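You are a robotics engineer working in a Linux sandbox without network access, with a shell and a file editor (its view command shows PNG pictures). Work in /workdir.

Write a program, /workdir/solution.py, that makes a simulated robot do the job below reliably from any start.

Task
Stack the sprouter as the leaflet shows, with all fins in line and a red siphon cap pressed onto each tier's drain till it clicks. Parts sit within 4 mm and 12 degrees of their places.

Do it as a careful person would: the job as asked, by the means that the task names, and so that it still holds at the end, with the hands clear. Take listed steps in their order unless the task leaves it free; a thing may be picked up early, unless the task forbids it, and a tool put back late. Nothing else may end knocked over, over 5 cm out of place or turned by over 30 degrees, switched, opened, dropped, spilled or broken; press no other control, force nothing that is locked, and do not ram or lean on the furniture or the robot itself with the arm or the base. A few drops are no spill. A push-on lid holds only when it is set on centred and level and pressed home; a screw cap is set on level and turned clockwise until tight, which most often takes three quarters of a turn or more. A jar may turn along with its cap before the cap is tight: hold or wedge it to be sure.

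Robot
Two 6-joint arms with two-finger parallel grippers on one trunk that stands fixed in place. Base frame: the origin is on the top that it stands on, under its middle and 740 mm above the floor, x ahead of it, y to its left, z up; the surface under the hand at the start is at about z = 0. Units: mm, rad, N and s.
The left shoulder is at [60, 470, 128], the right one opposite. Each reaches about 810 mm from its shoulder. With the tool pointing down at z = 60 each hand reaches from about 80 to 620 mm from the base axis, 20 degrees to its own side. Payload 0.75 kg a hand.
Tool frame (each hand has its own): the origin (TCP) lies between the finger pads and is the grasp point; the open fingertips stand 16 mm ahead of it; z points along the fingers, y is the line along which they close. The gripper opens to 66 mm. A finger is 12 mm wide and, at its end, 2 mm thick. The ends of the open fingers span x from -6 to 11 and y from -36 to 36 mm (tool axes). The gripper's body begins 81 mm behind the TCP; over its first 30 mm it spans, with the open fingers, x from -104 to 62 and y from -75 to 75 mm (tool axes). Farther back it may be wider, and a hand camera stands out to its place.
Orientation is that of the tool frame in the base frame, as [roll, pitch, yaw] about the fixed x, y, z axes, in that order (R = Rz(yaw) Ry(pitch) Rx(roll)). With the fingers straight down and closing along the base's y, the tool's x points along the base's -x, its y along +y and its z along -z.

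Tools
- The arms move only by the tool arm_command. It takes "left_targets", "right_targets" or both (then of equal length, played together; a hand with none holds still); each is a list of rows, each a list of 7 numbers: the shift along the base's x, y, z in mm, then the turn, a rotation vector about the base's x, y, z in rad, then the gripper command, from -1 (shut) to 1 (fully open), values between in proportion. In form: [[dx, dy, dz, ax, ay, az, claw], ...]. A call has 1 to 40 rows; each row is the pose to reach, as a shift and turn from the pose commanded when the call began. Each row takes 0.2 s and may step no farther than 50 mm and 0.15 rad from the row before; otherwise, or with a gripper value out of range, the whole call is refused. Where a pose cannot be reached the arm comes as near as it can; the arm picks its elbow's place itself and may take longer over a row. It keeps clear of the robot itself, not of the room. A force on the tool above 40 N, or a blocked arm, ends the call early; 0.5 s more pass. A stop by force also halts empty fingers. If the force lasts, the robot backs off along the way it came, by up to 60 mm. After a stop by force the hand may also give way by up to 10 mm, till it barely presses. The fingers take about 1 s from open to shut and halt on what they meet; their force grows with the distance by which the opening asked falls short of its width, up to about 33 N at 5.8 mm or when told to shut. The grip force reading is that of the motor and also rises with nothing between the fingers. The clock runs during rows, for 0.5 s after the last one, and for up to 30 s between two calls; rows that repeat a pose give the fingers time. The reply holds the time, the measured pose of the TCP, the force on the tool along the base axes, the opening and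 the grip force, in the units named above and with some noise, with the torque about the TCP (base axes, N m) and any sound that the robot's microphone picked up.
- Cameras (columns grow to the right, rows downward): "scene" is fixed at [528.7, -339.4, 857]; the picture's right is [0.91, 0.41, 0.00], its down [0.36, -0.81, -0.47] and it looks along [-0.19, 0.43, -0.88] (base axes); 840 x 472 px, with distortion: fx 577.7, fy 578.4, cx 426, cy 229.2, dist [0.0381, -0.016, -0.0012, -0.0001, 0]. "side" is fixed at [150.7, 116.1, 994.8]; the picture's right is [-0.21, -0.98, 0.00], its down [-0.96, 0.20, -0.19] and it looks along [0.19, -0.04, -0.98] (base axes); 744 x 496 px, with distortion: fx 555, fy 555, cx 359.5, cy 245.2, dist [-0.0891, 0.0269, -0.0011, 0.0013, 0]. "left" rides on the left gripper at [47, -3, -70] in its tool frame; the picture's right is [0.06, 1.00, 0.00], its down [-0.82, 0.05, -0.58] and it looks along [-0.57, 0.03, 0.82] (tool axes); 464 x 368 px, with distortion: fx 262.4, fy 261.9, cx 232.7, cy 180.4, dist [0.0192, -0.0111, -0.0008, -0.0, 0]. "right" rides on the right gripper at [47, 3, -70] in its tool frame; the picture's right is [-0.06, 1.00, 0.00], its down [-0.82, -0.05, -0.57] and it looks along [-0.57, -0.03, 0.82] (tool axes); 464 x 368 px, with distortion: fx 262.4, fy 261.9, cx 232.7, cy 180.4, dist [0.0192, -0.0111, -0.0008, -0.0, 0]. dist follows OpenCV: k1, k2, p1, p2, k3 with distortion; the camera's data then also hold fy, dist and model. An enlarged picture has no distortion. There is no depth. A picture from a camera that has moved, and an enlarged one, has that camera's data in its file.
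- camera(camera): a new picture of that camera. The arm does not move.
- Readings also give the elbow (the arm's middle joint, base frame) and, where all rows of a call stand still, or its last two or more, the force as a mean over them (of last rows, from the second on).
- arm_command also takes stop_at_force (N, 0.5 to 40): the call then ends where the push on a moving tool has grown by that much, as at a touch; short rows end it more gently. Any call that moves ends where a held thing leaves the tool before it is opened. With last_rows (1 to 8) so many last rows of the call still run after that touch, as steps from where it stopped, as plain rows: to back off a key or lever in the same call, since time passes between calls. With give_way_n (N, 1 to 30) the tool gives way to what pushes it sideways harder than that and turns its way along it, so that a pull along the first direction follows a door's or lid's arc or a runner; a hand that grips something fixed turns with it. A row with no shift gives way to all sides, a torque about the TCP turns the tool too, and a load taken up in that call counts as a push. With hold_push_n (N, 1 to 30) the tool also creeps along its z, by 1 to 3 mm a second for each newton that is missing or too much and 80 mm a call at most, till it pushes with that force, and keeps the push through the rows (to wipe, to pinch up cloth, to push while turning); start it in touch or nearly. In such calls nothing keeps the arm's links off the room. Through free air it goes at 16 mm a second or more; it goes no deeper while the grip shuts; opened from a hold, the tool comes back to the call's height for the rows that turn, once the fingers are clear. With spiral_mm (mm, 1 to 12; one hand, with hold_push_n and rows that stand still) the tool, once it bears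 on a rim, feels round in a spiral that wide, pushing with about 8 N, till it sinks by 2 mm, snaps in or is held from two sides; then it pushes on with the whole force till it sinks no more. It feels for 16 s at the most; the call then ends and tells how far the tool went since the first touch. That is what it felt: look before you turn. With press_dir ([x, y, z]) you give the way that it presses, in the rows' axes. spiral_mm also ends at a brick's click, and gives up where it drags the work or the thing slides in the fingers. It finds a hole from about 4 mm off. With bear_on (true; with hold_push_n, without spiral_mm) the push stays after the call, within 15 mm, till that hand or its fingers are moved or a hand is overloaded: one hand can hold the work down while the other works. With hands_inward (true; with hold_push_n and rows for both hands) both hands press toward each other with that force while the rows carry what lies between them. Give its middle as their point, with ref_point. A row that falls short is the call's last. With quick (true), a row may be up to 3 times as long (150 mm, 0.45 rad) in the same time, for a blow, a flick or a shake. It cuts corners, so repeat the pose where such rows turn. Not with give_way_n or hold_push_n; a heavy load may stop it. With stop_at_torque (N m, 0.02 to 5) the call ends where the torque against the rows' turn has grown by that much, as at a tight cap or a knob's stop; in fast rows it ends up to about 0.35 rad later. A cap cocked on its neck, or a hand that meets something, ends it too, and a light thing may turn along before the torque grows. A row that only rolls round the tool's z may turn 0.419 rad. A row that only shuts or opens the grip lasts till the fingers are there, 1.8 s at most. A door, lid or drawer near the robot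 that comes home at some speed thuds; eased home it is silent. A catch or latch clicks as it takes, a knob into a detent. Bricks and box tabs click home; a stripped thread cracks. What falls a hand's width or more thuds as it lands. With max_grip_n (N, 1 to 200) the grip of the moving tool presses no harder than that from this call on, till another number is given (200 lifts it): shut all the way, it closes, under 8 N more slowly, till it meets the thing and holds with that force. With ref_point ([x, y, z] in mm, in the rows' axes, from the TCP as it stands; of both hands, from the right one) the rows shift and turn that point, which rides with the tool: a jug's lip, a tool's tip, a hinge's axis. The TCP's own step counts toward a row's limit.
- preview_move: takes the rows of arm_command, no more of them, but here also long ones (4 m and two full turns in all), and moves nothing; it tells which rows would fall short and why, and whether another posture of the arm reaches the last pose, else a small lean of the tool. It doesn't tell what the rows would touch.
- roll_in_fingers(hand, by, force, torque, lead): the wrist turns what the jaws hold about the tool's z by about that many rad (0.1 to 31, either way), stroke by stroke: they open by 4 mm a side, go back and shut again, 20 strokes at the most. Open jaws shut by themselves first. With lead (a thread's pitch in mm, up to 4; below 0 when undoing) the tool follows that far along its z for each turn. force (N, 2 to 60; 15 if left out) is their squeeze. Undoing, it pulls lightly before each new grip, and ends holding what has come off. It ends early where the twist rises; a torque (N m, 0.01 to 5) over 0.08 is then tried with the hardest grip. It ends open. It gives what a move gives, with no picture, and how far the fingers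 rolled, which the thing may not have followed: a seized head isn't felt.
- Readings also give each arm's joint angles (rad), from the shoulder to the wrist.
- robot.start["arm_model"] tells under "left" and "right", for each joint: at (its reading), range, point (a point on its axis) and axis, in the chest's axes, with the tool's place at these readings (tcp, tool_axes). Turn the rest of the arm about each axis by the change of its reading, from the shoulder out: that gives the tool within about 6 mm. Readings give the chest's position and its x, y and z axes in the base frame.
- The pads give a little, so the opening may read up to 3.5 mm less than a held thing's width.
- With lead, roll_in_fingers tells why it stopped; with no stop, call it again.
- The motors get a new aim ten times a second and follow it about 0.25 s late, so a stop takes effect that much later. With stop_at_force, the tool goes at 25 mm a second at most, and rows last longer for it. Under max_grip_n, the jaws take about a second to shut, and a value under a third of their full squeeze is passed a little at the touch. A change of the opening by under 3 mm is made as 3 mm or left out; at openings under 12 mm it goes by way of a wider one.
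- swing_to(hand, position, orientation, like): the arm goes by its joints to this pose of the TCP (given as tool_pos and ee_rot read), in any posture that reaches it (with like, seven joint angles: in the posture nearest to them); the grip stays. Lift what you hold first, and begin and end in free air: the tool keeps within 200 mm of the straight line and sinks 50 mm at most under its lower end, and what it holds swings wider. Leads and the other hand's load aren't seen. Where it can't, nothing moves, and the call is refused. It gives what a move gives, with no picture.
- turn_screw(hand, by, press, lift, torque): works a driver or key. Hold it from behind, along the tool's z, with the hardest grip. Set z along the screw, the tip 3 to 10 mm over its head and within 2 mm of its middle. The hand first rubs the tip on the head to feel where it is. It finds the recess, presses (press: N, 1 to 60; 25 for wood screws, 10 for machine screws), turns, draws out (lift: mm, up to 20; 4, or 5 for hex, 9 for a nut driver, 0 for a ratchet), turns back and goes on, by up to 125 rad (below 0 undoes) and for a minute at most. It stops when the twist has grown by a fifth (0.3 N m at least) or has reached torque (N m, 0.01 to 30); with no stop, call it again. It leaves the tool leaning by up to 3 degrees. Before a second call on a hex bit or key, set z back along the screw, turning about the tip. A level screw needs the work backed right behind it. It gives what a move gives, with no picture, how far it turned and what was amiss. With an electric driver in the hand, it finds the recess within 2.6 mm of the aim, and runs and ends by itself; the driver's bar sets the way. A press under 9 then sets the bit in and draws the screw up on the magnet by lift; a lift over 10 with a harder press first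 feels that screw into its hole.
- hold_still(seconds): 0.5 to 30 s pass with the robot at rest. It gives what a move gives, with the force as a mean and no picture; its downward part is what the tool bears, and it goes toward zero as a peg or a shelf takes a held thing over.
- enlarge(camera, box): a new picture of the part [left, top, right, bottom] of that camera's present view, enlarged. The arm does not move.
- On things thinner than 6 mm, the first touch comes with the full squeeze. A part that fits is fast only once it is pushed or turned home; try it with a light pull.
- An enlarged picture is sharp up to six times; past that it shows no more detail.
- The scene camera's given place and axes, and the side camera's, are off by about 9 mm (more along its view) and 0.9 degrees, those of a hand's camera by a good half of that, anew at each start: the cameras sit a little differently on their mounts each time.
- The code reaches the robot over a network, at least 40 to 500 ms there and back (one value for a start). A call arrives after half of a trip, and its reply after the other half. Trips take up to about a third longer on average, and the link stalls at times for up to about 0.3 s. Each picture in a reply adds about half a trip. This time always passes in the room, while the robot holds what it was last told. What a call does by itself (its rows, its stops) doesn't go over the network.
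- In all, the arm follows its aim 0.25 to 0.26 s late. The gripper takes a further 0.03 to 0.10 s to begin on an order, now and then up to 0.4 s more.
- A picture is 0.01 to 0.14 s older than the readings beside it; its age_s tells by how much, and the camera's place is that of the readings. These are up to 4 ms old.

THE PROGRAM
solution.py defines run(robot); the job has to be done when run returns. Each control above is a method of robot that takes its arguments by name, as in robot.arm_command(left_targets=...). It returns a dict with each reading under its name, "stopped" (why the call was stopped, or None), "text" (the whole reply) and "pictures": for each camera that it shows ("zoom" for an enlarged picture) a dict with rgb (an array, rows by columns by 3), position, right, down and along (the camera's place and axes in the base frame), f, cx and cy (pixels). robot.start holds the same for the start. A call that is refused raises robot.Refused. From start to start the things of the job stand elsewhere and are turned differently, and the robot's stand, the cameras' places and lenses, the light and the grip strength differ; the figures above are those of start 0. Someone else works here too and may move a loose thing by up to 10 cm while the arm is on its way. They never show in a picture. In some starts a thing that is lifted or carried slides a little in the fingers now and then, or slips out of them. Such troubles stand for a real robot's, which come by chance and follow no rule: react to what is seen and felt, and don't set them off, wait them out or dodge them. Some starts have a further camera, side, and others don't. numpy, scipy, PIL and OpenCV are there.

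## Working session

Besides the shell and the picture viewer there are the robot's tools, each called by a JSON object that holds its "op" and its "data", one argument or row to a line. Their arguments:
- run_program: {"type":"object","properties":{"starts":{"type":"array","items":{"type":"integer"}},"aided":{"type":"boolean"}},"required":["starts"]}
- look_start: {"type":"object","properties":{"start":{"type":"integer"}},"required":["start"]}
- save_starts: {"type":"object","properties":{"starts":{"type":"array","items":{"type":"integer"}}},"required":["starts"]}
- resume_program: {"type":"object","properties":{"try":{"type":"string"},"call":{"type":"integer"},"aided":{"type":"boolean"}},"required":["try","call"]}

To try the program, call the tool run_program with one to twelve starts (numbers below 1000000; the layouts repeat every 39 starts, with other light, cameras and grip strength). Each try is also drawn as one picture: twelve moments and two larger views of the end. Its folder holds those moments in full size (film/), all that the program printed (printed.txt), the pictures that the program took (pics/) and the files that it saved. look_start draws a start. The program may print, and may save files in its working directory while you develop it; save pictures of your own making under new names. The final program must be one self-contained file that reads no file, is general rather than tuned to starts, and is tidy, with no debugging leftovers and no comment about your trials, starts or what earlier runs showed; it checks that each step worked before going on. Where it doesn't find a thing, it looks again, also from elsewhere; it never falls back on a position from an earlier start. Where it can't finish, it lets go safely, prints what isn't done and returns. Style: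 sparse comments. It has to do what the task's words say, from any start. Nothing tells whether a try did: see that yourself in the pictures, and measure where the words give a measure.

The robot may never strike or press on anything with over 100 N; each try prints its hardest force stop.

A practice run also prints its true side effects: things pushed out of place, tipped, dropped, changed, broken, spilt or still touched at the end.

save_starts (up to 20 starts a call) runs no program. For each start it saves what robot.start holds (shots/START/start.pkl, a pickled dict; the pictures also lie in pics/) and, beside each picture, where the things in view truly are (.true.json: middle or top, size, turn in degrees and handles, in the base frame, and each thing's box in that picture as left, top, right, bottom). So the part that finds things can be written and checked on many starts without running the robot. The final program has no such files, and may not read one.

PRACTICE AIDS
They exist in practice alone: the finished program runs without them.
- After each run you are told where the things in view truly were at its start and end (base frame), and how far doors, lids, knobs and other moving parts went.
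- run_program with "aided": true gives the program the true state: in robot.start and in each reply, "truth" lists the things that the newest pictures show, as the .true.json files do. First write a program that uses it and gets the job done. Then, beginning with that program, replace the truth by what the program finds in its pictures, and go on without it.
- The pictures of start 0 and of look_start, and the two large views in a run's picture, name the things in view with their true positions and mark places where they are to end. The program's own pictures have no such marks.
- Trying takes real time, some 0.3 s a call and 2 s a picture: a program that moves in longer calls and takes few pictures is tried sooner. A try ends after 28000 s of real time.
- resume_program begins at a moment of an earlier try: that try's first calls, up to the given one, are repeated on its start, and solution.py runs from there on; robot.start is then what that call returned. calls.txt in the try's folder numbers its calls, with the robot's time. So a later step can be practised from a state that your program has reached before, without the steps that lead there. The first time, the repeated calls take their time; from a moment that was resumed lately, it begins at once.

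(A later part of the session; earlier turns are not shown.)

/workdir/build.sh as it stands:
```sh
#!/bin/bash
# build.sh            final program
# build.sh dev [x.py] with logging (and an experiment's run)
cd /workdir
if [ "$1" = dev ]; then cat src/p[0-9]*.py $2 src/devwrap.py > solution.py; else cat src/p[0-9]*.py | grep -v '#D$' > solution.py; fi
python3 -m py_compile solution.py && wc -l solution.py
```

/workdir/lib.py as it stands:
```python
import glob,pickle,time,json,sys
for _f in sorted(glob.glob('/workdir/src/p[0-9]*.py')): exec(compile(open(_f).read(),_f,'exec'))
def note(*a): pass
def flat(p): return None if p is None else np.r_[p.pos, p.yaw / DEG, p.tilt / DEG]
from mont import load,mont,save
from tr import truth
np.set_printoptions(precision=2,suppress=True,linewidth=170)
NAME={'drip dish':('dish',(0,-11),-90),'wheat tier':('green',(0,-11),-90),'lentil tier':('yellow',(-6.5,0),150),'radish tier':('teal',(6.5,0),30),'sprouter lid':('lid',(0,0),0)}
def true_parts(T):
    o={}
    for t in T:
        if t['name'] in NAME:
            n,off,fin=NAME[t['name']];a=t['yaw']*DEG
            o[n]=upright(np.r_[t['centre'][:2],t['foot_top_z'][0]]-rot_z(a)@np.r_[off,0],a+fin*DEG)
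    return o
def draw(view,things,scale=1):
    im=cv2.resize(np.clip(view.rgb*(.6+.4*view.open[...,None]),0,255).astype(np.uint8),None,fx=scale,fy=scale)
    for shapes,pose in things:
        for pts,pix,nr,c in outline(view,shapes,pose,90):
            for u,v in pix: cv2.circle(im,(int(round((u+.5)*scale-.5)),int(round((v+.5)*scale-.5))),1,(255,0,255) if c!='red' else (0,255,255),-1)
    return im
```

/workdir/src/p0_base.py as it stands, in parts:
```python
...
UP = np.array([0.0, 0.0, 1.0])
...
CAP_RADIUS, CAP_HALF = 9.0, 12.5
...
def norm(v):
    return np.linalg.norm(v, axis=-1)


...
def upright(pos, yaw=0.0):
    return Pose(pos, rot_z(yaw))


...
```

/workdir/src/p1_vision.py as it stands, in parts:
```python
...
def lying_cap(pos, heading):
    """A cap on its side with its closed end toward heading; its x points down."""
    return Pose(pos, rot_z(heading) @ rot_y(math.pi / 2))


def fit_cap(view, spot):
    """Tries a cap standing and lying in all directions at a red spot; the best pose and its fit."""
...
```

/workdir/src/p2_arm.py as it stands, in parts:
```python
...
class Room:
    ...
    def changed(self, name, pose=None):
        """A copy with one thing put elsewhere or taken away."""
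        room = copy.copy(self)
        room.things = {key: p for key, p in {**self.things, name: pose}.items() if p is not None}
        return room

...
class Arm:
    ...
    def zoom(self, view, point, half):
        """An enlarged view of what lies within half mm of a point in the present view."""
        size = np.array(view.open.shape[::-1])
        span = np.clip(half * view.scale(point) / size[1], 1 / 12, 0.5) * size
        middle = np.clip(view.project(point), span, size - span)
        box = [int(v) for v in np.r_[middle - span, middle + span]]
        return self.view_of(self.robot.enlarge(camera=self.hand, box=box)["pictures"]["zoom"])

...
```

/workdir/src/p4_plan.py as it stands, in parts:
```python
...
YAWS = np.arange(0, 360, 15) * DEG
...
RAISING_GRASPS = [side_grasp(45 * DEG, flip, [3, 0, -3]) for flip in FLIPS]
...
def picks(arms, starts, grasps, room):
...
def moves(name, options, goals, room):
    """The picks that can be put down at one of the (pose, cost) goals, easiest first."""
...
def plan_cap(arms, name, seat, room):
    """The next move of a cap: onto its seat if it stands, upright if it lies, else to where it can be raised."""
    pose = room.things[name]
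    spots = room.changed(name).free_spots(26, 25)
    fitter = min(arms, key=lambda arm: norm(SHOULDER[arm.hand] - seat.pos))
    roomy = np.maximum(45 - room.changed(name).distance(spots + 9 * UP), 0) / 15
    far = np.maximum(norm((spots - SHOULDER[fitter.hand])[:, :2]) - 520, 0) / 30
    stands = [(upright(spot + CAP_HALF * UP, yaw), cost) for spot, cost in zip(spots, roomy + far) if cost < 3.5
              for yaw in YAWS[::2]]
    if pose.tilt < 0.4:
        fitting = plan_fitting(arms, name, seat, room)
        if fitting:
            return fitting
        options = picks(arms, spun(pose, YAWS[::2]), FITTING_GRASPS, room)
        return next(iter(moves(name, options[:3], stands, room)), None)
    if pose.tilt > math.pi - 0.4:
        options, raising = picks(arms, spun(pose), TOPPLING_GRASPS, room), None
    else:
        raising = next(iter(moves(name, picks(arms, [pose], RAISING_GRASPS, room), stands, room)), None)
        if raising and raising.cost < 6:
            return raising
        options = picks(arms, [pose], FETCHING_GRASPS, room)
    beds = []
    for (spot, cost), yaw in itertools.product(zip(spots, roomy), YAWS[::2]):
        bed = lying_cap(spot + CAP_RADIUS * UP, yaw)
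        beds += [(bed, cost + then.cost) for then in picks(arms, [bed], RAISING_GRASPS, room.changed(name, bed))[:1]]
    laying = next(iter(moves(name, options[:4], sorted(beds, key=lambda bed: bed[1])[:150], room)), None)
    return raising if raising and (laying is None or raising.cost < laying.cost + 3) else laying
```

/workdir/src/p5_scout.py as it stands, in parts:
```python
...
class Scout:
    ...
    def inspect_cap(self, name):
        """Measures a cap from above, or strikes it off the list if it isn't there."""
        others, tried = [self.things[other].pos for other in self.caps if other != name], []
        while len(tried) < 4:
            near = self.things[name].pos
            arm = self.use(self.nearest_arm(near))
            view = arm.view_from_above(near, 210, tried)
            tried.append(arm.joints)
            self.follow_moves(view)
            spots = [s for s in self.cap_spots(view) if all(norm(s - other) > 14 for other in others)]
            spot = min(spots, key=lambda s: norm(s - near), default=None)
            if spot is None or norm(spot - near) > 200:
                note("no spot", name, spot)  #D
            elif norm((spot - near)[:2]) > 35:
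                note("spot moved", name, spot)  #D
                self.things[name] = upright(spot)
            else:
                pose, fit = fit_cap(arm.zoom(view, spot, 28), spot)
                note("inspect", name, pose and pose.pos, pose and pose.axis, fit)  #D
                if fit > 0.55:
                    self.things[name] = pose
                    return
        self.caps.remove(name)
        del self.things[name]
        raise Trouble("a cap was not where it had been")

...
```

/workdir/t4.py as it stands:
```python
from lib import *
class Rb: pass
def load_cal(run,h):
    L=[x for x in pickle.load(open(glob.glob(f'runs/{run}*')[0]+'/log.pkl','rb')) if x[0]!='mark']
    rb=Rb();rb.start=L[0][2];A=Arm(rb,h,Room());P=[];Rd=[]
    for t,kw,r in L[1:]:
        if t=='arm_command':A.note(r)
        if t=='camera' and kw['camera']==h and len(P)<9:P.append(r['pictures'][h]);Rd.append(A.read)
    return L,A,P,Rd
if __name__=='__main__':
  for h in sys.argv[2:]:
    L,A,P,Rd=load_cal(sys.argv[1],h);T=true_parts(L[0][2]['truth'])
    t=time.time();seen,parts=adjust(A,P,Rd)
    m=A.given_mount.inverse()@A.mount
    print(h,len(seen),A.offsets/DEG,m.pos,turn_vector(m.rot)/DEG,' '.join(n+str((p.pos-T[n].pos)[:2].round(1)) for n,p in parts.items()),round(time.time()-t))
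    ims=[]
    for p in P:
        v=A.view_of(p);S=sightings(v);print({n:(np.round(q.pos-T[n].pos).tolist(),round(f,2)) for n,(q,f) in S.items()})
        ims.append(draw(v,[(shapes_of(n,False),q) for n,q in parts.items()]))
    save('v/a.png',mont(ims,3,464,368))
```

```bash
cd /workdir; python3 - <<'E'
p='src/p4_plan.py';s=open(p).read()
a=s.index("    beds = []")
s=s[:a]+'''    beds = [(lying_cap(spot + CAP_RADIUS * UP, yaw), cost) for spot, cost in zip(spots, roomy) for yaw in YAWS[::2]]
    best, least = raising, raising.cost - 3 if raising else math.inf
    for move in moves(name, options[:5], beds, room):
        if move.cost + 0.5 > least:
            break
        for then in picks(arms, [move.goal], RAISING_GRASPS, room.changed(name, move.goal)):
            if move.cost + then.cost < least:
                best, least = move, move.cost + then.cost
    return best
'''
open(p,'w').write(s)
p='src/p5_scout.py';s=open(p).read()
s=s.replace('''                note("no spot", name, spot)  #D
            elif norm((spot - near)[:2]) > 35:
                note("spot moved", name, spot)  #D
                self.things[name] = upright(spot)
            else:
                pose, fit = fit_cap(arm.zoom(view, spot, 28), spot)
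                note("inspect", name, pose and pose.pos, pose and pose.axis, fit)  #D
                if fit > 0.55:
                    self.things[name] = pose
                    return
''','''                note("no spot", name, spot)  #D
                continue
            if norm((spot - near)[:2]) > 35:
                note("spot moved", name, spot)  #D
                self.things[name] = upright(spot)
                continue
            pose, fit = fit_cap(arm.zoom(view, spot, 28), spot)
            note("inspect", name, pose and pose.pos, pose and pose.axis, fit)  #D
            if fit > 0.55:
                self.things[name] = pose
                return
''')
open(p,'w').write(s)
E
./build.sh; ./build.sh dev; OMP_NUM_THREADS=1 timeout 570 python3 t3.py '(0,15,18,31,1,2)'; python3 t4.py 015 left | head -1
```

```text
1605 solution.py
1679 solution.py
0 gR0:0 cL0:1 cR45:2 cL0:1 | yL0:0 cL45:1 cL0:0 | tL0:1 cR0:1 cR45:1 cL0:2 | lL28:2 leaf 30 pan 5 8s
15 gR0:0 cL0:1 cL45:1 cL0:0 | yL0:0 cR20:2 cR45:1 cR12:1 | tL0:1 cR0:2 cR45:1 cL12:2 | lL28:2 leaf 22 pan 27 15s
18 gL0:0 cL0:0 cL45:1 cL0:0 | yL0:0 cL45:1 cL0:0 | tL0:0 cR35:12 cR45:0 cL0:1 | lL15:1 leaf 24 pan -7 11s
31 gL0:0 cL0:0 cL45:1 cL0:0 | yL0:0 cR0:1 cR45:0 cL0:1 | tL0:1 cR20:3 cR45:0 cL0:1 | lL15:2 leaf 33 pan -0 12s
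1 gL0:0 cL0:0 cL45:1 cL0:0 | yL0:0 cR0:1 cR45:0 cL0:1 | tL0:1 cR0:1 cR45:1 cL0:1 | lL15:3 lL15:1 leaf 48 pan 9 22s
2 gL0:0 cL0:0 cL45:0 cL0:0 | yL0:0 cL45:1 cL0:0 | tL0:0 cL45:0 cL0:0 | lL15:1 leaf 52 pan 35 9s
Traceback (most recent call last):
  File "/workdir/t4.py", line 12, in <module>
    L,A,P,Rd=load_cal(sys.argv[1],h);T=true_parts(L[0][2]['truth'])
             ~~~~~~~~^^^^^^^^^^^^^^^
  File "/workdir/t4.py", line 7, in load_cal
    if t=='arm_command':A.note(r)
                        ^^^^^^
AttributeError: 'Arm' object has no attribute 'note'
```

```bash
cd /workdir; sed -i 's/A.note(r)/A.take(r)/' t4.py
```

```text
(no output)
```

{"op": "run_program", "data": {
  "starts": [0,1,4,5,14,15],
  "aided": true
}}

```text
start 0: the program ran to its end; ended at 1524 s after 1173 calls; force stops 0; side effects: none; picture: runs/016_start0/film.png
truly, at the start (base frame, mm): drip dish middle [294.0, 61.0, 20.0], turned -80.0 degrees; wheat tier middle [304.0, -117.0, 21.0], turned -88.0 degrees; lentil tier middle [475.0, 194.0, 21.0], turned -40.0 degrees; radish tier middle [164.0, 266.0, 21.0], turned -56.0 degrees; sprouter lid middle [479.0, 9.0, 17.0], turned -93.0 degrees; siphon cap middle [525.0, -160.0, 9.0], turned 75.0 degrees; siphon cap middle [469.0, -93.0, 9.0], turned -7.0 degrees; siphon cap middle [338.0, 234.0, 9.0], turned 24.0 degrees; pineapple cube middle [319.0, -255.0, 25.0], turned -89.0 degrees; carrot stub middle [381.0, -254.0, 19.0], turned -89.0 degrees; apple wedge middle [253.0, -252.0, 18.0], turned -68.0 degrees; cucumber round middle [445.0, -252.0, 24.0], turned -69.0 degrees; pineapple cube middle [318.0, -326.0, 25.0], turned -66.0 degrees; carrot stub middle [381.0, -325.0, 19.0], turned -111.0 degrees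; apple wedge middle [253.0, -326.0, 18.0], turned -108.0 degrees; shallow foil pan middle [382.0, -325.0, 11.0], turned -90.0 degrees
truly, at the end (base frame, mm): drip dish middle [294.0, 61.0, 20.0], turned -80.0 degrees; wheat tier middle [293.0, 62.0, 54.0], turned -79.0 degrees; lentil tier middle [299.0, 61.0, 89.0], turned 40.0 degrees; radish tier middle [299.0, 68.0, 124.0], turned 161.0 degrees; sprouter lid middle [511.0, 17.0, 17.0], turned -92.0 degrees; siphon cap middle [284.0, 89.0, 88.0], turned -29.0 degrees; siphon cap middle [295.0, 37.0, 123.0], turned -65.0 degrees; siphon cap middle [335.0, 70.0, 53.0], turned 178.0 degrees; apple wedge middle [255.0, -397.0, 18.0], turned -109.0 degrees; pineapple cube middle [316.0, -395.0, 25.0], turned -105.0 degrees; apple wedge middle [253.0, -326.0, 18.0], turned -108.0 degrees; pineapple cube middle [318.0, -326.0, 25.0], turned -66.0 degrees; carrot stub middle [382.0, -395.0, 19.0], turned -70.0 degrees; week box middle [324.0, -650.0, 30.0], turned -90.0 degrees; carrot stub middle [381.0, -325.0, 19.0], turned -111.0 degrees; cucumber round middle [445.0, -397.0, 24.0], turned -70.0 degrees
Trying again: the left arm stopped: stopped in row 14 (left hand): the held thing left the tool; the commanded pose is now the measured one.
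Trying again: the yellow does not sit right.
Trying again: the yellow has moved.
Trying again: the teal has moved.
Trying again: the teal does not sit right.
Trying again: the teal does not go home.
Trying again: the lid is not in the fingers.
Trying again: the lid is not in the fingers.
Trying again: the lid is not in the fingers.
Trying again: the lid is not in the fingers.
Trying again: the lid is not in the fingers.
Trying again: the lid is not in the fingers.
Trying again: the lid is not in the fingers.
Trying again: the lid has moved.
Trying again: the lid is not in the fingers.
Trying again: the lid is not in the fingers.
Trying again: the lid has moved.
Trying again: the lid is not in the fingers.
Trying again: the lid is not in the fingers.
Trying again: the lid is not in the fingers.
Trying again: the lid is not in the fingers.
Trying again: something is in the way of the left hand.
Stopped, since a step keeps failing. Not done: stack lid
calls 1173

start 1: the program ran to its end; ended at 1497 s after 1088 calls; force stops 0; side effects: none; picture: runs/016_start1/film.png
truly, at the start (base frame, mm): drip dish middle [299.0, 81.0, 20.0], turned -90.0 degrees; wheat tier middle [177.0, -94.0, 21.0], turned 116.0 degrees; lentil tier middle [475.0, 194.0, 21.0], turned -40.0 degrees; radish tier middle [141.0, 258.0, 21.0], turned -58.0 degrees; sprouter lid middle [458.0, 12.0, 17.0], turned -93.0 degrees; siphon cap middle [506.0, -142.0, 9.0], turned -131.0 degrees; siphon cap middle [342.0, -155.0, 9.0], turned 46.0 degrees; siphon cap middle [408.0, 404.0, 9.0], turned 52.0 degrees; pineapple cube middle [319.0, -255.0, 25.0], turned -89.0 degrees; carrot stub middle [381.0, -254.0, 19.0], turned -89.0 degrees; cucumber round middle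 [445.0, -252.0, 24.0], turned -69.0 degrees; apple wedge middle [253.0, -252.0, 18.0], turned -68.0 degrees; kale floret middle [510.0, -253.0, 23.0], turned -85.0 degrees; pineapple cube middle [318.0, -326.0, 25.0], turned -66.0 degrees; sprouter leaflet middle [669.0, 100.0, 133.0], turned -90.0 degrees; carrot stub middle [381.0, -325.0, 19.0], turned -111.0 degrees
truly, at the end (base frame, mm): drip dish middle [297.0, 80.0, 20.0], turned -91.0 degrees; wheat tier middle [296.0, 79.0, 54.0], turned -91.0 degrees; lentil tier middle [303.0, 75.0, 89.0], turned 29.0 degrees; radish tier middle [302.0, 83.0, 124.0], turned 148.0 degrees; sprouter lid middle [457.0, 18.0, 17.0], turned -94.0 degrees; siphon cap middle [291.0, 53.0, 123.0], turned -126.0 degrees; siphon cap middle [339.0, 78.0, 53.0], turned -159.0 degrees; apple wedge middle [255.0, -397.0, 18.0], turned -109.0 degrees; pineapple cube middle [316.0, -395.0, 25.0], turned -105.0 degrees; apple wedge middle [253.0, -326.0, 18.0], turned -108.0 degrees; pineapple cube middle [318.0, -326.0, 25.0], turned -66.0 degrees; carrot stub middle [382.0, -395.0, 19.0], turned -70.0 degrees; week box middle [324.0, -650.0, 30.0], turned -90.0 degrees; carrot stub middle [381.0, -325.0, 19.0], turned -111.0 degrees; cucumber round middle [445.0, -397.0, 24.0], turned -70.0 degrees; shallow foil pan middle [382.0, -325.0, 11.0], turned -90.0 degrees
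Trying again: something is in the way of the right hand.
Trying again: the right arm finds no clear way.
Trying again: the cap missed the drain.
Trying again: the yellow does not sit right.
Trying again: the lid is not in the fingers.
Trying again: the lid is not in the fingers.
Trying again: the lid is not in the fingers.
Trying again: the left arm cannot go straight there.
Trying again: the lid is not in the fingers.
Trying again: the left arm cannot go straight there.
Trying again: the left arm cannot go straight there.
Trying again: the lid is not in the fingers.
Trying again: the lid is not in the fingers.
Trying again: the lid is not in the fingers.
Trying again: the lid is not in the fingers.
Trying again: the lid has moved.
Trying again: the lid has moved.
Trying again: the lid is not in the fingers.
Trying again: the left arm cannot go straight there.
Trying again: the left arm cannot go straight there.
Stopped, since a step keeps failing. Not done: stack lid
calls 1088

start 4: the program ran to its end; ended at 1492 s after 1269 calls; force stops 0; side effects: none; picture: runs/016_start4/film.png
truly, at the start (base frame, mm): drip dish middle [292.0, 146.0, 20.0], turned -90.0 degrees; wheat tier middle [276.0, -23.0, 21.0], turned -64.0 degrees; lentil tier middle [475.0, 244.0, 21.0], turned -40.0 degrees; radish tier middle [180.0, 330.0, 21.0], turned -2.0 degrees; sprouter lid middle [479.0, 49.0, 17.0], turned -93.0 degrees; siphon cap middle [527.0, -108.0, 9.0], turned 13.0 degrees; siphon cap middle [425.0, -95.0, 9.0], turned 86.0 degrees; siphon cap middle [286.0, 349.0, 9.0], turned -177.0 degrees; carrot stub middle [382.0, -345.0, 19.0], turned -70.0 degrees; cucumber round middle [445.0, -347.0, 24.0], turned -70.0 degrees; pineapple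 cube middle [316.0, -345.0, 25.0], turned -105.0 degrees; week box middle [324.0, -600.0, 30.0], turned -90.0 degrees; kale floret middle [510.0, -348.0, 23.0], turned -108.0 degrees; apple wedge middle [255.0, -347.0, 18.0], turned -109.0 degrees; carrot stub middle [381.0, -275.0, 19.0], turned -111.0 degrees; cucumber round middle [446.0, -274.0, 24.0], turned -103.0 degrees
truly, at the end (base frame, mm): drip dish middle [292.0, 149.0, 20.0], turned -89.0 degrees; wheat tier middle [291.0, 149.0, 54.0], turned -89.0 degrees; lentil tier middle [297.0, 147.0, 89.0], turned 31.0 degrees; radish tier middle [296.0, 155.0, 124.0], turned 151.0 degrees; sprouter lid middle [481.0, 45.0, 17.0], turned -94.0 degrees; siphon cap middle [286.0, 177.0, 88.0], turned -31.0 degrees; siphon cap middle [333.0, 150.0, 53.0], turned -18.0 degrees; siphon cap middle [287.0, 125.0, 123.0], turned 54.0 degrees; week box middle [324.0, -600.0, 30.0], turned -90.0 degrees; apple wedge middle [255.0, -347.0, 18.0], turned -109.0 degrees; pineapple cube middle [316.0, -345.0, 25.0], turned -105.0 degrees; carrot stub middle [382.0, -345.0, 19.0], turned -70.0 degrees; apple wedge middle [253.0, -276.0, 18.0], turned -108.0 degrees; pineapple cube middle [318.0, -276.0, 25.0], turned -66.0 degrees; cucumber round middle [445.0, -347.0, 24.0], turned -70.0 degrees; carrot stub middle [381.0, -275.0, 19.0], turned -111.0 degrees
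Trying again: something is in the way of the left hand.
Trying again: the green does not go home.
Trying again: the green does not sit right.
Trying again: the teal does not sit right.
Trying again: something is in the way of the left hand.
Trying again: the lid is not in the fingers.
Trying again: the lid is not in the fingers.
Trying again: the lid is not in the fingers.
Trying again: something is in the way of the left hand.
Trying again: the lid has moved.
Trying again: the lid is not in the fingers.
Trying again: the lid has moved.
Trying again: the lid is not in the fingers.
Trying again: the lid is not in the fingers.
Trying again: the lid is not in the fingers.
Trying again: the lid is not in the fingers.
Trying again: the lid is not in the fingers.
Trying again: something is in the way of the left hand.
Trying again: the lid is not in the fingers.
Trying again: the lid is not in the fingers.
Stopped, since a step keeps failing. Not done: stack lid
calls 1269

start 5: the program ran to its end; ended at 1676 s after 1418 calls; force stops 0; side effects: none; picture: runs/016_start5/film.png
truly, at the start (base frame, mm): drip dish middle [290.0, 109.0, 20.0], turned -97.0 degrees; wheat tier middle [205.0, -66.0, 21.0], turned -91.0 degrees; lentil tier middle [475.0, 194.0, 21.0], turned -40.0 degrees; radish tier middle [218.0, 322.0, 21.0], turned -169.0 degrees; sprouter lid middle [456.0, 14.0, 17.0], turned -91.0 degrees; siphon cap middle [330.0, -7.0, 9.0], turned 65.0 degrees; siphon cap middle [524.0, -113.0, 9.0], turned 62.0 degrees; siphon cap middle [441.0, 321.0, 9.0], turned -85.0 degrees; pineapple cube middle [319.0, -255.0, 25.0], turned -89.0 degrees; carrot stub middle [382.0, -254.0, 19.0], turned -89.0 degrees; apple wedge middle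 [253.0, -252.0, 18.0], turned -68.0 degrees; cucumber round middle [445.0, -252.0, 24.0], turned -69.0 degrees; pineapple cube middle [318.0, -326.0, 25.0], turned -66.0 degrees; carrot stub middle [381.0, -325.0, 19.0], turned -111.0 degrees; kale floret middle [510.0, -252.0, 23.0], turned -85.0 degrees; apple wedge middle [253.0, -326.0, 18.0], turned -108.0 degrees
truly, at the end (base frame, mm): drip dish middle [289.0, 108.0, 20.0], turned -97.0 degrees; wheat tier middle [289.0, 107.0, 54.0], turned -96.0 degrees; lentil tier middle [295.0, 102.0, 89.0], turned 24.0 degrees; radish tier middle [295.0, 108.0, 124.0], turned 143.0 degrees; sprouter lid middle [458.0, 16.0, 17.0], turned -91.0 degrees; siphon cap middle [331.0, 102.0, 53.0], turned -36.0 degrees; siphon cap middle [282.0, 79.0, 123.0], turned -22.0 degrees; siphon cap middle [289.0, 133.0, 88.0], turned -154.0 degrees; apple wedge middle [256.0, -397.0, 18.0], turned -109.0 degrees; pineapple cube middle [316.0, -395.0, 25.0], turned -105.0 degrees; apple wedge middle [253.0, -326.0, 18.0], turned -108.0 degrees; pineapple cube middle [318.0, -326.0, 25.0], turned -66.0 degrees; carrot stub middle [382.0, -395.0, 19.0], turned -70.0 degrees; week box middle [324.0, -650.0, 30.0], turned -90.0 degrees; carrot stub middle [381.0, -325.0, 19.0], turned -111.0 degrees; cucumber round middle [445.0, -397.0, 24.0], turned -70.0 degrees
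Trying again: the yellow does not sit right.
Trying again: the yellow does not go home.
Trying again: the yellow does not sit right.
Trying again: the yellow does not sit right.
Trying again: the yellow does not go home.
Trying again: something is in the way of the left hand.
Trying again: the teal does not go home.
Trying again: the lid is not in the fingers.
Trying again: the lid has moved.
Trying again: the lid has moved.
Trying again: something is in the way of the left hand.
Trying again: the lid has moved.
Trying again: the lid has moved.
Trying again: the lid is not in the fingers.
Trying again: the lid is not in the fingers.
Trying again: the lid is not in the fingers.
Trying again: the lid is not in the fingers.
Trying again: the lid is not in the fingers.
Trying again: the lid is not in the fingers.
Trying again: something is in the way of the left hand.
Trying again: the lid has moved.
Trying again: the lid has moved.
Trying again: the lid has moved.
Stopped, since a step keeps failing. Not done: stack lid
calls 1418

start 14: the program ran to its end; ended at 2219 s after 1283 calls; force stops 0; side effects: none; picture: runs/016_start14/film.png
truly, at the start (base frame, mm): drip dish middle [264.0, 94.0, 20.0], turned -92.0 degrees; wheat tier middle [290.0, -87.0, 21.0], turned 132.0 degrees; lentil tier middle [475.0, 194.0, 21.0], turned -40.0 degrees; radish tier middle [173.0, 279.0, 21.0], turned -120.0 degrees; sprouter lid middle [488.0, 12.0, 17.0], turned -86.0 degrees; siphon cap middle [471.0, -111.0, 9.0], turned 58.0 degrees; siphon cap middle [593.0, -154.0, 9.0], turned 133.0 degrees; siphon cap middle [406.0, 413.0, 9.0], turned -26.0 degrees; pineapple cube middle [319.0, -255.0, 25.0], turned -89.0 degrees; carrot stub middle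 [381.0, -254.0, 19.0], turned -89.0 degrees; apple wedge middle [253.0, -252.0, 18.0], turned -68.0 degrees; cucumber round middle [445.0, -252.0, 24.0], turned -69.0 degrees; pineapple cube middle [318.0, -326.0, 25.0], turned -66.0 degrees; carrot stub middle [381.0, -325.0, 19.0], turned -111.0 degrees; kale floret middle [510.0, -253.0, 23.0], turned -85.0 degrees; apple wedge middle [253.0, -326.0, 18.0], turned -108.0 degrees
truly, at the end (base frame, mm): drip dish middle [270.0, 97.0, 20.0], turned -95.0 degrees; wheat tier middle [270.0, 96.0, 54.0], turned -92.0 degrees; lentil tier middle [276.0, 91.0, 89.0], turned 34.0 degrees; radish tier middle [276.0, 97.0, 124.0], turned 153.0 degrees; sprouter lid middle [488.0, 12.0, 17.0], turned -86.0 degrees; siphon cap middle [264.0, 121.0, 88.0], turned -160.0 degrees; siphon cap middle [387.0, 27.0, 9.0], turned 0.0 degrees; siphon cap middle [313.0, 95.0, 53.0], turned -177.0 degrees; apple wedge middle [255.0, -397.0, 18.0], turned -109.0 degrees; pineapple cube middle [316.0, -395.0, 25.0], turned -105.0 degrees; apple wedge middle [253.0, -326.0, 18.0], turned -108.0 degrees; pineapple cube middle [318.0, -326.0, 25.0], turned -66.0 degrees; carrot stub middle [382.0, -395.0, 19.0], turned -70.0 degrees; week box middle [324.0, -650.0, 30.0], turned -90.0 degrees; carrot stub middle [381.0, -325.0, 19.0], turned -111.0 degrees; cucumber round middle [445.0, -397.0, 24.0], turned -70.0 degrees
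Trying again: something is in the way of the right hand.
Trying again: something is in the way of the right hand.
Trying again: something is in the way of the right hand.
Trying again: something is in the way of the right hand.
Trying again: something is in the way of the right hand.
Trying again: something is in the way of the right hand.
Trying again: something is in the way of the right hand.
Trying again: something is in the way of the right hand.
Trying again: something is in the way of the right hand.
Trying again: something is in the way of the right hand.
Trying again: something is in the way of the right hand.
Trying again: something is in the way of the right hand.
Trying again: something is in the way of the right hand.
Trying again: something is in the way of the right hand.
Trying again: something is in the way of the right hand.
Stopped, since a step keeps failing. Not done: cap teal, stack lid
calls 1283

start 15: the program ran to its end; ended at 1683 s after 1346 calls; force stops 0; side effects: none; picture: runs/016_start15/film.png
truly, at the start (base frame, mm): drip dish middle [302.0, 56.0, 20.0], turned 84.0 degrees; wheat tier middle [308.0, -148.0, 21.0], turned 8.0 degrees; lentil tier middle [472.0, 263.0, 21.0], turned 0.0 degrees; radish tier middle [212.0, 300.0, 21.0], turned 1.0 degrees; sprouter lid middle [482.0, 6.0, 17.0], turned -82.0 degrees; siphon cap middle [532.0, -103.0, 9.0], turned -19.0 degrees; siphon cap middle [469.0, -185.0, 9.0], turned 131.0 degrees; siphon cap middle [434.0, 372.0, 9.0], turned -113.0 degrees; pineapple cube middle [319.0, -305.0, 25.0], turned -89.0 degrees; carrot stub middle [381.0, -304.0, 19.0], turned -89.0 degrees; apple wedge middle [253.0, -302.0, 18.0], turned -68.0 degrees; cucumber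 round middle [445.0, -302.0, 24.0], turned -69.0 degrees; kale floret middle [510.0, -303.0, 23.0], turned -85.0 degrees; pineapple cube middle [318.0, -376.0, 25.0], turned -66.0 degrees; carrot stub middle [381.0, -375.0, 19.0], turned -111.0 degrees; shallow foil pan middle [382.0, -375.0, 11.0], turned -90.0 degrees
truly, at the end (base frame, mm): drip dish middle [319.0, 16.0, 20.0], turned 123.0 degrees; wheat tier middle [320.0, 17.0, 54.0], turned 127.0 degrees; lentil tier middle [314.0, 17.0, 89.0], turned -104.0 degrees; radish tier middle [319.0, 14.0, 124.0], turned 36.0 degrees; sprouter lid middle [482.0, 6.0, 17.0], turned -82.0 degrees; siphon cap middle [334.0, 53.0, 116.0], turned -117.0 degrees; siphon cap middle [342.0, 3.0, 88.0], turned 103.0 degrees; pineapple cube middle [316.0, -445.0, 25.0], turned -105.0 degrees; apple wedge middle [255.0, -447.0, 18.0], turned -109.0 degrees; pineapple cube middle [318.0, -376.0, 25.0], turned -66.0 degrees; apple wedge middle [253.0, -376.0, 18.0], turned -108.0 degrees; carrot stub middle [382.0, -445.0, 19.0], turned -70.0 degrees; carrot stub middle [381.0, -375.0, 19.0], turned -111.0 degrees; pineapple cube middle [319.0, -305.0, 25.0], turned -89.0 degrees; apple wedge middle [253.0, -302.0, 18.0], turned -68.0 degrees; shallow foil pan middle [382.0, -375.0, 11.0], turned -90.0 degrees
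Trying again: the drain is not to be seen.
Trying again: the drain is not to be seen.
Trying again: the drain is not to be seen.
Trying again: the drain is not to be seen.
Trying again: the drain is not to be seen.
Trying again: the drain is not to be seen.
Trying again: the drain is not to be seen.
Trying again: the drain is not to be seen.
Trying again: the drain is not to be seen.
Trying again: the drain is not to be seen.
Trying again: the drain is not to be seen.
Trying again: the drain is not to be seen.
Trying again: the drain is not to be seen.
Trying again: the right arm cannot go straight there.
Stopped, since a step keeps failing. Not done: cap teal, stack lid
calls 1346
```

```bash
cd /workdir
for s in 0 1 4 5 14 15; do echo == $s; grep -E "calibrated|tied|leaflet|cap spot" runs/016_start$s/notes.txt | cut -c1-130; done; grep -A12 -m1 "inspect lid" runs/016_start0/notes.txt | cut -c1-150; grep -h "gripped lid" runs/016_start*/notes.txt | awk '{print $4}' | sort | uniq -c | tr '\n' ' '
```

```text
== 0
[25] calibrated right 9 [-0.7 -0.2 -0.   0.1  1.4 -3.1] ['dish', 'green', 'lid', 'yellow', 'teal']
[48] calibrated left 9 [-1.3 -0.1  0.6  3.6  0.3  1.2] ['teal', 'yellow', 'dish', 'lid', 'green']
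[48] tied [0.8 0.1] [-0.1 -0.5  0.9 -0.4  0.9 -0.2 -0.8 -0.  -0.5 -2.8]
[48] leaflet [566. 103.   0.   0.   0.] 0.59
[48] cap spot [333.7 234.1   9. ] 13
[48] cap spot [463.7 -91.8   9. ] 9
[48] cap spot [ 520.1 -159.     9. ] 6
== 1
[28] calibrated right 9 [-0.3 -0.1 -0.3  1.3 -1.1 -0.4] ['green', 'dish', 'teal', 'lid', 'yellow']
[50] calibrated left 9 [ 0.5 -0.2  0.3 -2.   0.3 -0.6] ['dish', 'green', 'teal', 'yellow', 'lid']
[50] tied [0.3 0.8] [-1.   1.8  0.   1.   1.6  0.1 -0.3  0.4  0.4 -0.1]
[50] leaflet [576.  103.    0.   -0.8   0. ] 0.51
[50] cap spot [ 346.3 -153.8    9. ] 11
[50] cap spot [ 510.3 -138.     9. ] 5
[50] cap spot [407.3 405.5   9. ] 4
== 4
[24] calibrated right 9 [-1.  -0.2 -0.2  1.2 -1.  -2.2] ['dish', 'green', 'lid', 'yellow', 'teal']
[47] calibrated left 9 [-0.9  0.2 -0.2  2.6  2.1  0.3] ['teal', 'dish', 'yellow', 'green', 'lid']
[47] tied [1.3 0.6] [-0.1 -1.   0.9 -1.   0.7  0.2 -0.2 -0.  -0.9 -3. ]
[47] leaflet [568.  157.    0.    0.8   0. ] 0.57
[47] cap spot [281.5 351.    9. ] 9
[47] cap spot [425.1 -91.2   9. ] 7
[47] cap spot [ 526.2 -102.9    9. ] 6
== 5
[26] calibrated right 9 [-1.  -0.4  0.1  3.7 -0.   1.9] ['green', 'yellow', 'dish', 'lid', 'teal']
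[50] calibrated left 9 [ 0.6 -0.1 -0.  -0.7 -1.6  1.9] ['dish', 'green', 'lid', 'teal', 'yellow']
[50] tied [-0.7 -0.3] [  -1.8    2.4 -264.3 -254.4    0.4    1.4   -0.6   -0.2    2.4    0.9]
[50] leaflet [580. 103.   0.   0.   0.] 0.52
[50] cap spot [336.3  -7.3   9. ] 14
[50] cap spot [446.6 320.2   9. ] 8
[50] cap spot [ 530.9 -115.     9. ] 7
== 14
[26] calibrated right 9 [ 0.9 -0.4  0.  -0.1 -1.9  3.5] ['dish', 'green', 'lid', 'teal', 'yellow']
[49] calibrated left 9 [-1.1 -0.1  0.2  1.5 -1.1 -1.2] ['teal', 'dish', 'yellow', 'green', 'lid']
[49] tied [-0.5  0.8] [-0.2 -1.1 -0.1 -0.7  0.8 -0.  -1.3 -2.1  0.4  1.6]
[49] leaflet [576. 103.   0.   0.   0.] 0.58
[49] cap spot [ 476.1 -108.8    9. ] 7
[49] cap spot [407.7 413.7   9. ] 6
[49] cap spot [ 598.7 -151.     9. ] 4
== 15
[26] calibrated right 9 [-1.4 -0.3  0.3  1.2  2.6 -4.6] ['dish', 'green', 'lid', 'yellow']
[47] calibrated left 9 [-0.6 -0.1  0.2  0.9  1.4 -1.7] ['yellow', 'teal', 'dish', 'green', 'lid']
[47] tied [0.7 0.2] [-0.   0.7 -0.7  0.1  0.1  0.2  2.9 -0.1]
[47] leaflet [566.  49.   0.   0.   0.] 0.56
[47] cap spot [ 462.1 -185.8    9. ] 6
[47] cap spot [427.6 371.2   9. ] 5
[47] cap spot [ 524.6 -104.4    9. ] 4
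[824] inspect lid [474.7  10.7  -0.4  -3.    0.4] 0.6 1
[827] inspect teal [ 301.7   68.5  103.1 -169.4    1.1] 0.83 0.5
[827] plan lid left 2.02 [475.1  19.7  29.7 -93.  152. ] [301.7  68.7 138.  -34.7   0. ]
[832] confirm lid [-0.3 -0.1 -0.7] 0.49
[844] gripped lid 22.4 [ 0.7  0.6 -0.5 -0.2  0.1  0.4]
[845] Trying again: the lid is not in the fingers.
[851] inspect lid [470.6  13.2   2.   -3.    2.2] 0.7 1
[854] inspect teal [ 301.8   68.7  103.4 -169.5    0.5] 0.9 0.48
[854] plan lid left 2.01 [472.2  22.2  31.5 -91.9 151.4] [301.9  68.9 138.  -34.5   0. ]
[859] confirm lid [ 1.2  0.9 -0.7] 0.42
[866] gripped lid 22.8 [-0.1 -1.3  1.  -0.1 -0.1 -0.3]
[867] Trying again: the lid is not in the fingers.
[873] inspect lid [473.1  12.5   0.7  -3.    1.8] 0.67 1
     13 22.4      25 22.6       2 22.8 
```

```bash
cd /workdir; grep -v press runs/016_start0/notes.txt | sed -n '8,125p' | cut -c1-150 | sed 's/  */ /g'
```

```text
[54] inspect green [ 311.4 -115.8 0.6 -177.2 0.6] 0.98 0.82
[57] inspect dish [ 300.5 64.8 -0.7 -168.5 0.2] 0.99 0.99
[57] plan green right 0.21 [ 279.8 -169.6 32.7 -27.2 180. ] [ 300.4 64.6 33. -168.3 0. ]
[62] confirm green [ 0.9 -0.2 -0.2] 0.77
[70] gripped green 1.6 [ 0.4 0.2 0.3 -0.1 -0.2 -0. ]
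[73] spy green [ 312.9 -115.9 57.8] true [306.0, -117.0, 79.0] -87.0 tilt 1 [57.0, 101.0] gap 1.6
[76] spy green [302.5 65.1 64.6] true [296.0, 62.0, 81.0] -79.0 tilt 2 [58.0, 105.0] gap 1.6
[90] lowered green 3.72 [ 0.5 -1.5 3.7 -0.2 -0.1 -0. ]
[95] inspect green [ 300.7 64.1 32.6 -168.5 0.7] 0.99 0.98
[95] placed green [-0.2 0.6 -0.4 -0.2 0.7]
[97] spy green [300.5 63.9 33. ] true [294.0, 60.0, 54.0] -79.0 tilt 0 [33.0, 75.0] gap 66.0
[102] inspect cap 1 [334.1 236.3 9. ] [-0.1 1. -0. ] 0.55
[105] inspect cap 1 [333.3 236.3 9. ] [-0.1 1. 0. ] 0.7
[105] plan cap 1 left 0.03 [333.7 233. 20.7 96.5 180. ] [300. 200. 9. 90. 90.]
[112] confirm cap 1 [0.6 0.2 0. ] 0.68
[120] gripped cap 1 16.4 [-0.4 0.6 -0.4 0.2 0.1 -0. ]
[124] spy cap 1 [332.6 237.3 90.8] true [337.0, 234.0, 91.0] -102.0 tilt 90 [82.0, 101.0] gap 16.4
[130] spy cap 1 [300. 200.5 33.4] true [304.0, 198.0, 33.0] -118.0 tilt 90 [24.0, 43.0] gap 16.4
[141] lowered cap 1 0.11 [ 0.6 -0.1 0.1 0.1 0. -0. ]
[146] inspect cap 1 [298.8 199.8 9. ] [-0. 1. 0.] 0.6
[146] plan cap 1 left 0.58 [298.8 206.2 20.1 90.2 135. ] [375. 250. 12.5 30. 0. ]
[150] confirm cap 1 [-0.3 1.3 -0. ] 0.57
[155] gripped cap 1 16.8 [-0.5 -0.1 -0.3 0.1 0. -0.1]
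[159] spy cap 1 [298.1 201. 91.5] true [302.0, 197.0, 92.0] -179.0 tilt 90 [81.0, 103.0] gap 16.8
[166] spy cap 1 [374.3 249.9 37. ] true [379.0, 248.0, 36.0] -165.0 tilt 1 [23.0, 49.0] gap 16.8
[173] lowered cap 1 0.83 [ 0.5 -0.6 0.8 0.1 -0.5 -0.2]
[178] end 1.06
[178] inspect cap 1 [375.9 249.4 12.5] [0. 0. 1.] 1.0
[181] inspect green [ 301.1 64.4 33.2 -168.8 1. ] 0.83 0.81
[181] plan cap 1 left 0.15 [373. 247.8 26.2 30. 180. ] [ 331.3 70.7 53. -168.7 0. ]
[187] confirm cap 1 [ 0.4 0.4 -0. ] 0.98
[196] gripped cap 1 16.8 [ 0.7 1.1 -0.1 -0.2 -0.1 0.3]
[200] spy cap 1 [377.6 251.7 96.1] true [381.0, 249.0, 97.0] -164.0 tilt 1 [84.0, 109.0] gap 16.8
[206] spy cap 1 [331.5 70.7 97.4] true [335.0, 68.0, 96.0] 178.0 tilt 0 [84.0, 109.0] gap 16.8
[208] bore [0.1 0.4 0. ]
[224] lowered cap 1 1.81 [ 0.2 -0.3 2. -0.4 -0.2 0. ]
[233] spy cap 1 [331.4 71. 53. ] true [335.0, 68.0, 53.0] 178.0 tilt 0 [40.0, 65.0] gap 31.8
[236] inspect yellow [476.6 191.7 0.3 110.2 1.6] 0.92 0.82
[239] inspect green [ 300.8 64.3 33.7 -168.9 1.2] 0.92 0.95
[239] plan yellow left 0.34 [478.3 129.6 32.7 5.1 180. ] [ 300.9 64.9 68. -169.2 0. ]
[248] confirm yellow [ 0.9 -0. -0.2] 0.88
[260] gripped yellow 1.6 [-0.8 -0.4 -2. -0.1 0.1 -0.3]
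[263] spy yellow [477.6 191.2 59.4] true [475.0, 192.0, 54.0] -40.0 tilt 2 [29.0, 78.0] gap 1.6
[264] Trying again: the left arm stopped: stopped in row 14 (left hand): the held thing left the tool; the commanded pose is now the measured one.
[267] spy yellow [399.9 141.9 103. ] true [421.0, 140.0, 21.0] -1.0 tilt 0 [0.0, 42.0] gap 0.0
[272] moved yellow [422.9 142.7 0. 148.5 0. ]
[273] inspect yellow [423.4 142.2 0.7 149.3 0.8] 0.85 0.95
[276] inspect green [ 300.7 64.6 32.9 -169.1 0.7] 0.8 0.86
[276] plan yellow left 0.19 [ 441.5 82.5 32.7 -165.8 180. ] [ 300.8 64.9 68. -169.2 0. ]
[282] confirm yellow [-0.2 -0.6 -0.1] 0.93
[287] gripped yellow 1.6 [-0.4 -0.1 -0.7 0.3 0.1 0.1]
[290] spy yellow [421.9 141.8 56.2] true [419.0, 139.0, 78.0] 0.0 tilt 1 [55.0, 101.0] gap 1.6
[294] spy yellow [303.2 66.2 100.8] true [301.0, 58.0, 121.0] 41.0 tilt 2 [97.0, 146.0] gap 1.6
[308] lowered yellow 0.43 [ 0.6 -0.8 0.4 -0.3 -0.3 0. ]
[313] inspect yellow [ 309.7 88.8 0.7 -169. 10.5] 0.52 0.34
[316] inspect yellow [ 301.9 62.5 68.2 -168.9 2.6] 0.73 0.55
[316] placed yellow [-0.6 2.5 0.2 0.2 2.6]
[318] spy yellow [301.9 62.5 68.2] true [300.0, 57.0, 89.0] 41.0 tilt 0 [68.0, 110.0] gap 66.0
[318] Trying again: the yellow does not sit right.
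[323] inspect yellow [ 301.1 63.4 68.8 -173.1 1. ] 0.61 0.45
[323] plan yellow left 1.61 [ 245.2 91.1 100.7 -112.9 180. ] [ 310. 210. 0. -150. 0.]
[331] confirm yellow [ 0.7 2.5 -0. ] 0.26
[331] Trying again: the yellow has moved.
[336] inspect yellow [ 301.4 63.2 69. -168.6 1. ] 0.94 0.45
[336] plan yellow left 1.61 [ 242.9 86.9 100.7 -108.7 180. ] [ 310. 210. 0. -150. 0.]
[340] confirm yellow [ 0. 0.2 -0.2] 0.7
[345] gripped yellow 1.6 [-0.3 0.9 -1.7 0.3 0.1 0.1]
[348] spy yellow [300.3 65. 88. ] true [299.0, 58.0, 109.0] 42.0 tilt 1 [87.0, 131.0] gap 1.6
[351] spy yellow [308.3 208.9 69.6] true [309.0, 202.0, 85.0] 60.0 tilt 0 [63.0, 106.0] gap 1.6
[362] lowered yellow 12.33 [ 0.4 -0.5 12.5 -0.2 -0.5 -0. ]
[367] inspect yellow [ 311. 210.3 0.6 -149.9 2.1] 0.88 0.68
[370] inspect green [ 300.5 64.7 33.6 -169.1 1.1] 0.97 0.97
[370] plan yellow left 0.15 [247.6 214.2 31.4 -89.9 177.9] [ 300.3 65.2 68. -169.2 0. ]
[373] confirm yellow [0. 0.2 0.2] 0.88
[379] gripped yellow 1.6 [ 0.7 0.3 -0.4 0. -0.1 0.4]
[382] spy yellow [312.3 212.3 59.3] true [313.0, 205.0, 81.0] 61.0 tilt 2 [58.0, 105.0] gap 1.6
[385] spy yellow [300.9 64.7 98. ] true [300.0, 58.0, 119.0] 42.0 tilt 1 [96.0, 142.0] gap 1.6
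[399] lowered yellow 0.55 [ 0.2 -1.3 0.6 -0.2 0. 0.2]
[404] inspect yellow [ 300. 67.2 69.1 -170.4 0.4] 0.87 0.42
[404] placed yellow [-0. -2. 1.1 -1.2 0.4]
[406] spy yellow [299.7 67.5 68. ] true [299.0, 60.0, 89.0] 40.0 tilt 0 [68.0, 110.0] gap 66.0
[410] inspect cap 3 [ 521.8 -157.6 9. ] [-0.8 0.5 0. ] 0.99
[410] plan cap 3 right 2.2 [ 512.4 -151.5 15.5 -32.9 135. ] [225. -25. 12.5 120. 0. ]
[417] confirm cap 3 [-0.9 -1.6 0. ] 0.88
[426] gripped cap 3 16.6 [ 0.5 0.9 -0.2 0.1 -0. 0.1]
[430] spy cap 3 [ 524.2 -158.1 83.8] true [530.0, -160.0, 84.0] 50.0 tilt 89 [74.0, 94.0] gap 16.6
[438] spy cap 3 [225.3 -24.2 36.6] true [231.0, -26.0, 37.0] -53.0 tilt 0 [25.0, 50.0] gap 16.6
[445] lowered cap 3 -0.46 [ 0. 0.2 -0.5 0.1 0.3 -0.5]
[451] end 1.02
[451] inspect cap 3 [226.6 -25.6 12.5] [0. 0. 1.] 0.97
[456] inspect yellow [ 300.1 67.6 69.4 -170.6 0.9] 0.79 0.49
[456] plan cap 3 left 0.72 [226.9 -28.9 26.2 93.8 180. ] [280.2 90.9 88. -65.1 0. ]
[460] confirm cap 3 [0.2 0.6 0. ] 0.8
[464] gripped cap 3 16.4 [-0.5 0.1 -0.9 -0.1 0.1 -0.1]
[468] spy cap 3 [227.1 -26.8 89.6] true [231.0, -29.0, 89.0] -52.0 tilt 1 [77.0, 102.0] gap 16.4
[475] spy cap 3 [280.7 91. 133.3] true [285.0, 88.0, 134.0] -31.0 tilt 0 [121.0, 147.0] gap 16.4
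[477] bore [ 0.2 -0. 0. ]
[487] lowered cap 3 -0.19 [ 0.4 -0.5 -0.2 -0.2 0.3 0.3]
[500] spy cap 3 [280.4 90.9 88. ] true [285.0, 88.0, 88.0] -30.0 tilt 0 [75.0, 100.0] gap 32.2
[503] inspect teal [156.2 273.4 -0.3 -26.5 1.4] 0.93 0.65
[506] inspect yellow [ 300.7 66.1 68. -170.3 2.7] 0.72 0.48
[506] plan teal left 0.53 [ 193.9 223.9 32.7 -146.3 180. ] [ 300.7 66.1 103. -170.3 0. ]
[510] confirm teal [ 1. -1. 0.1] 0.39
[510] Trying again: the teal has moved.
[514] moved teal [239.4 252.8 -0. 0. 0. ]
[517] inspect teal [240. 253.5 -0.4 -27.3 1.4] 0.96 1.0
[520] inspect yellow [ 305.7 66.5 64.5 -170. 8.5] 0.53 0.5
[520] plan teal left 0.48 [301.9 259.6 32.7 -87. 180. ] [ 305.7 66.5 103. -170. 0. ]
[525] confirm teal [-0.1 0.7 -0.2] 0.71
[530] gripped teal 1.6 [-0.2 -0.2 -0.1 0.2 0.2 -0. ]
[533] spy teal [239.5 253.2 59.3] true [248.0, 244.0, 81.0] -57.0 tilt 0 [59.0, 102.0] gap 1.6
[538] spy teal [307.1 67.6 130.9] true [304.0, 67.0, 151.0] 161.0 tilt 3 [125.0, 178.0] gap 1.6
[551] lowered teal 0.33 [-0.2 0.3 2. 0. -0. -0. ]
[556] inspect teal [ 305.8 67.2 105.5 -170. 4.7] 0.83 0.54
[556] placed teal [-0.3 -0.7 2.5 -0. 4.7]
[558] spy teal [305.8 67.2 105.5] true [301.0, 67.0, 127.0] 160.0 tilt 5 [98.0, 156.0] gap 66.0
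[558] Trying again: the teal does not sit right.
[563] inspect teal [ 305.3 67.6 105.8 -169.9 4.8] 0.81 0.51
```

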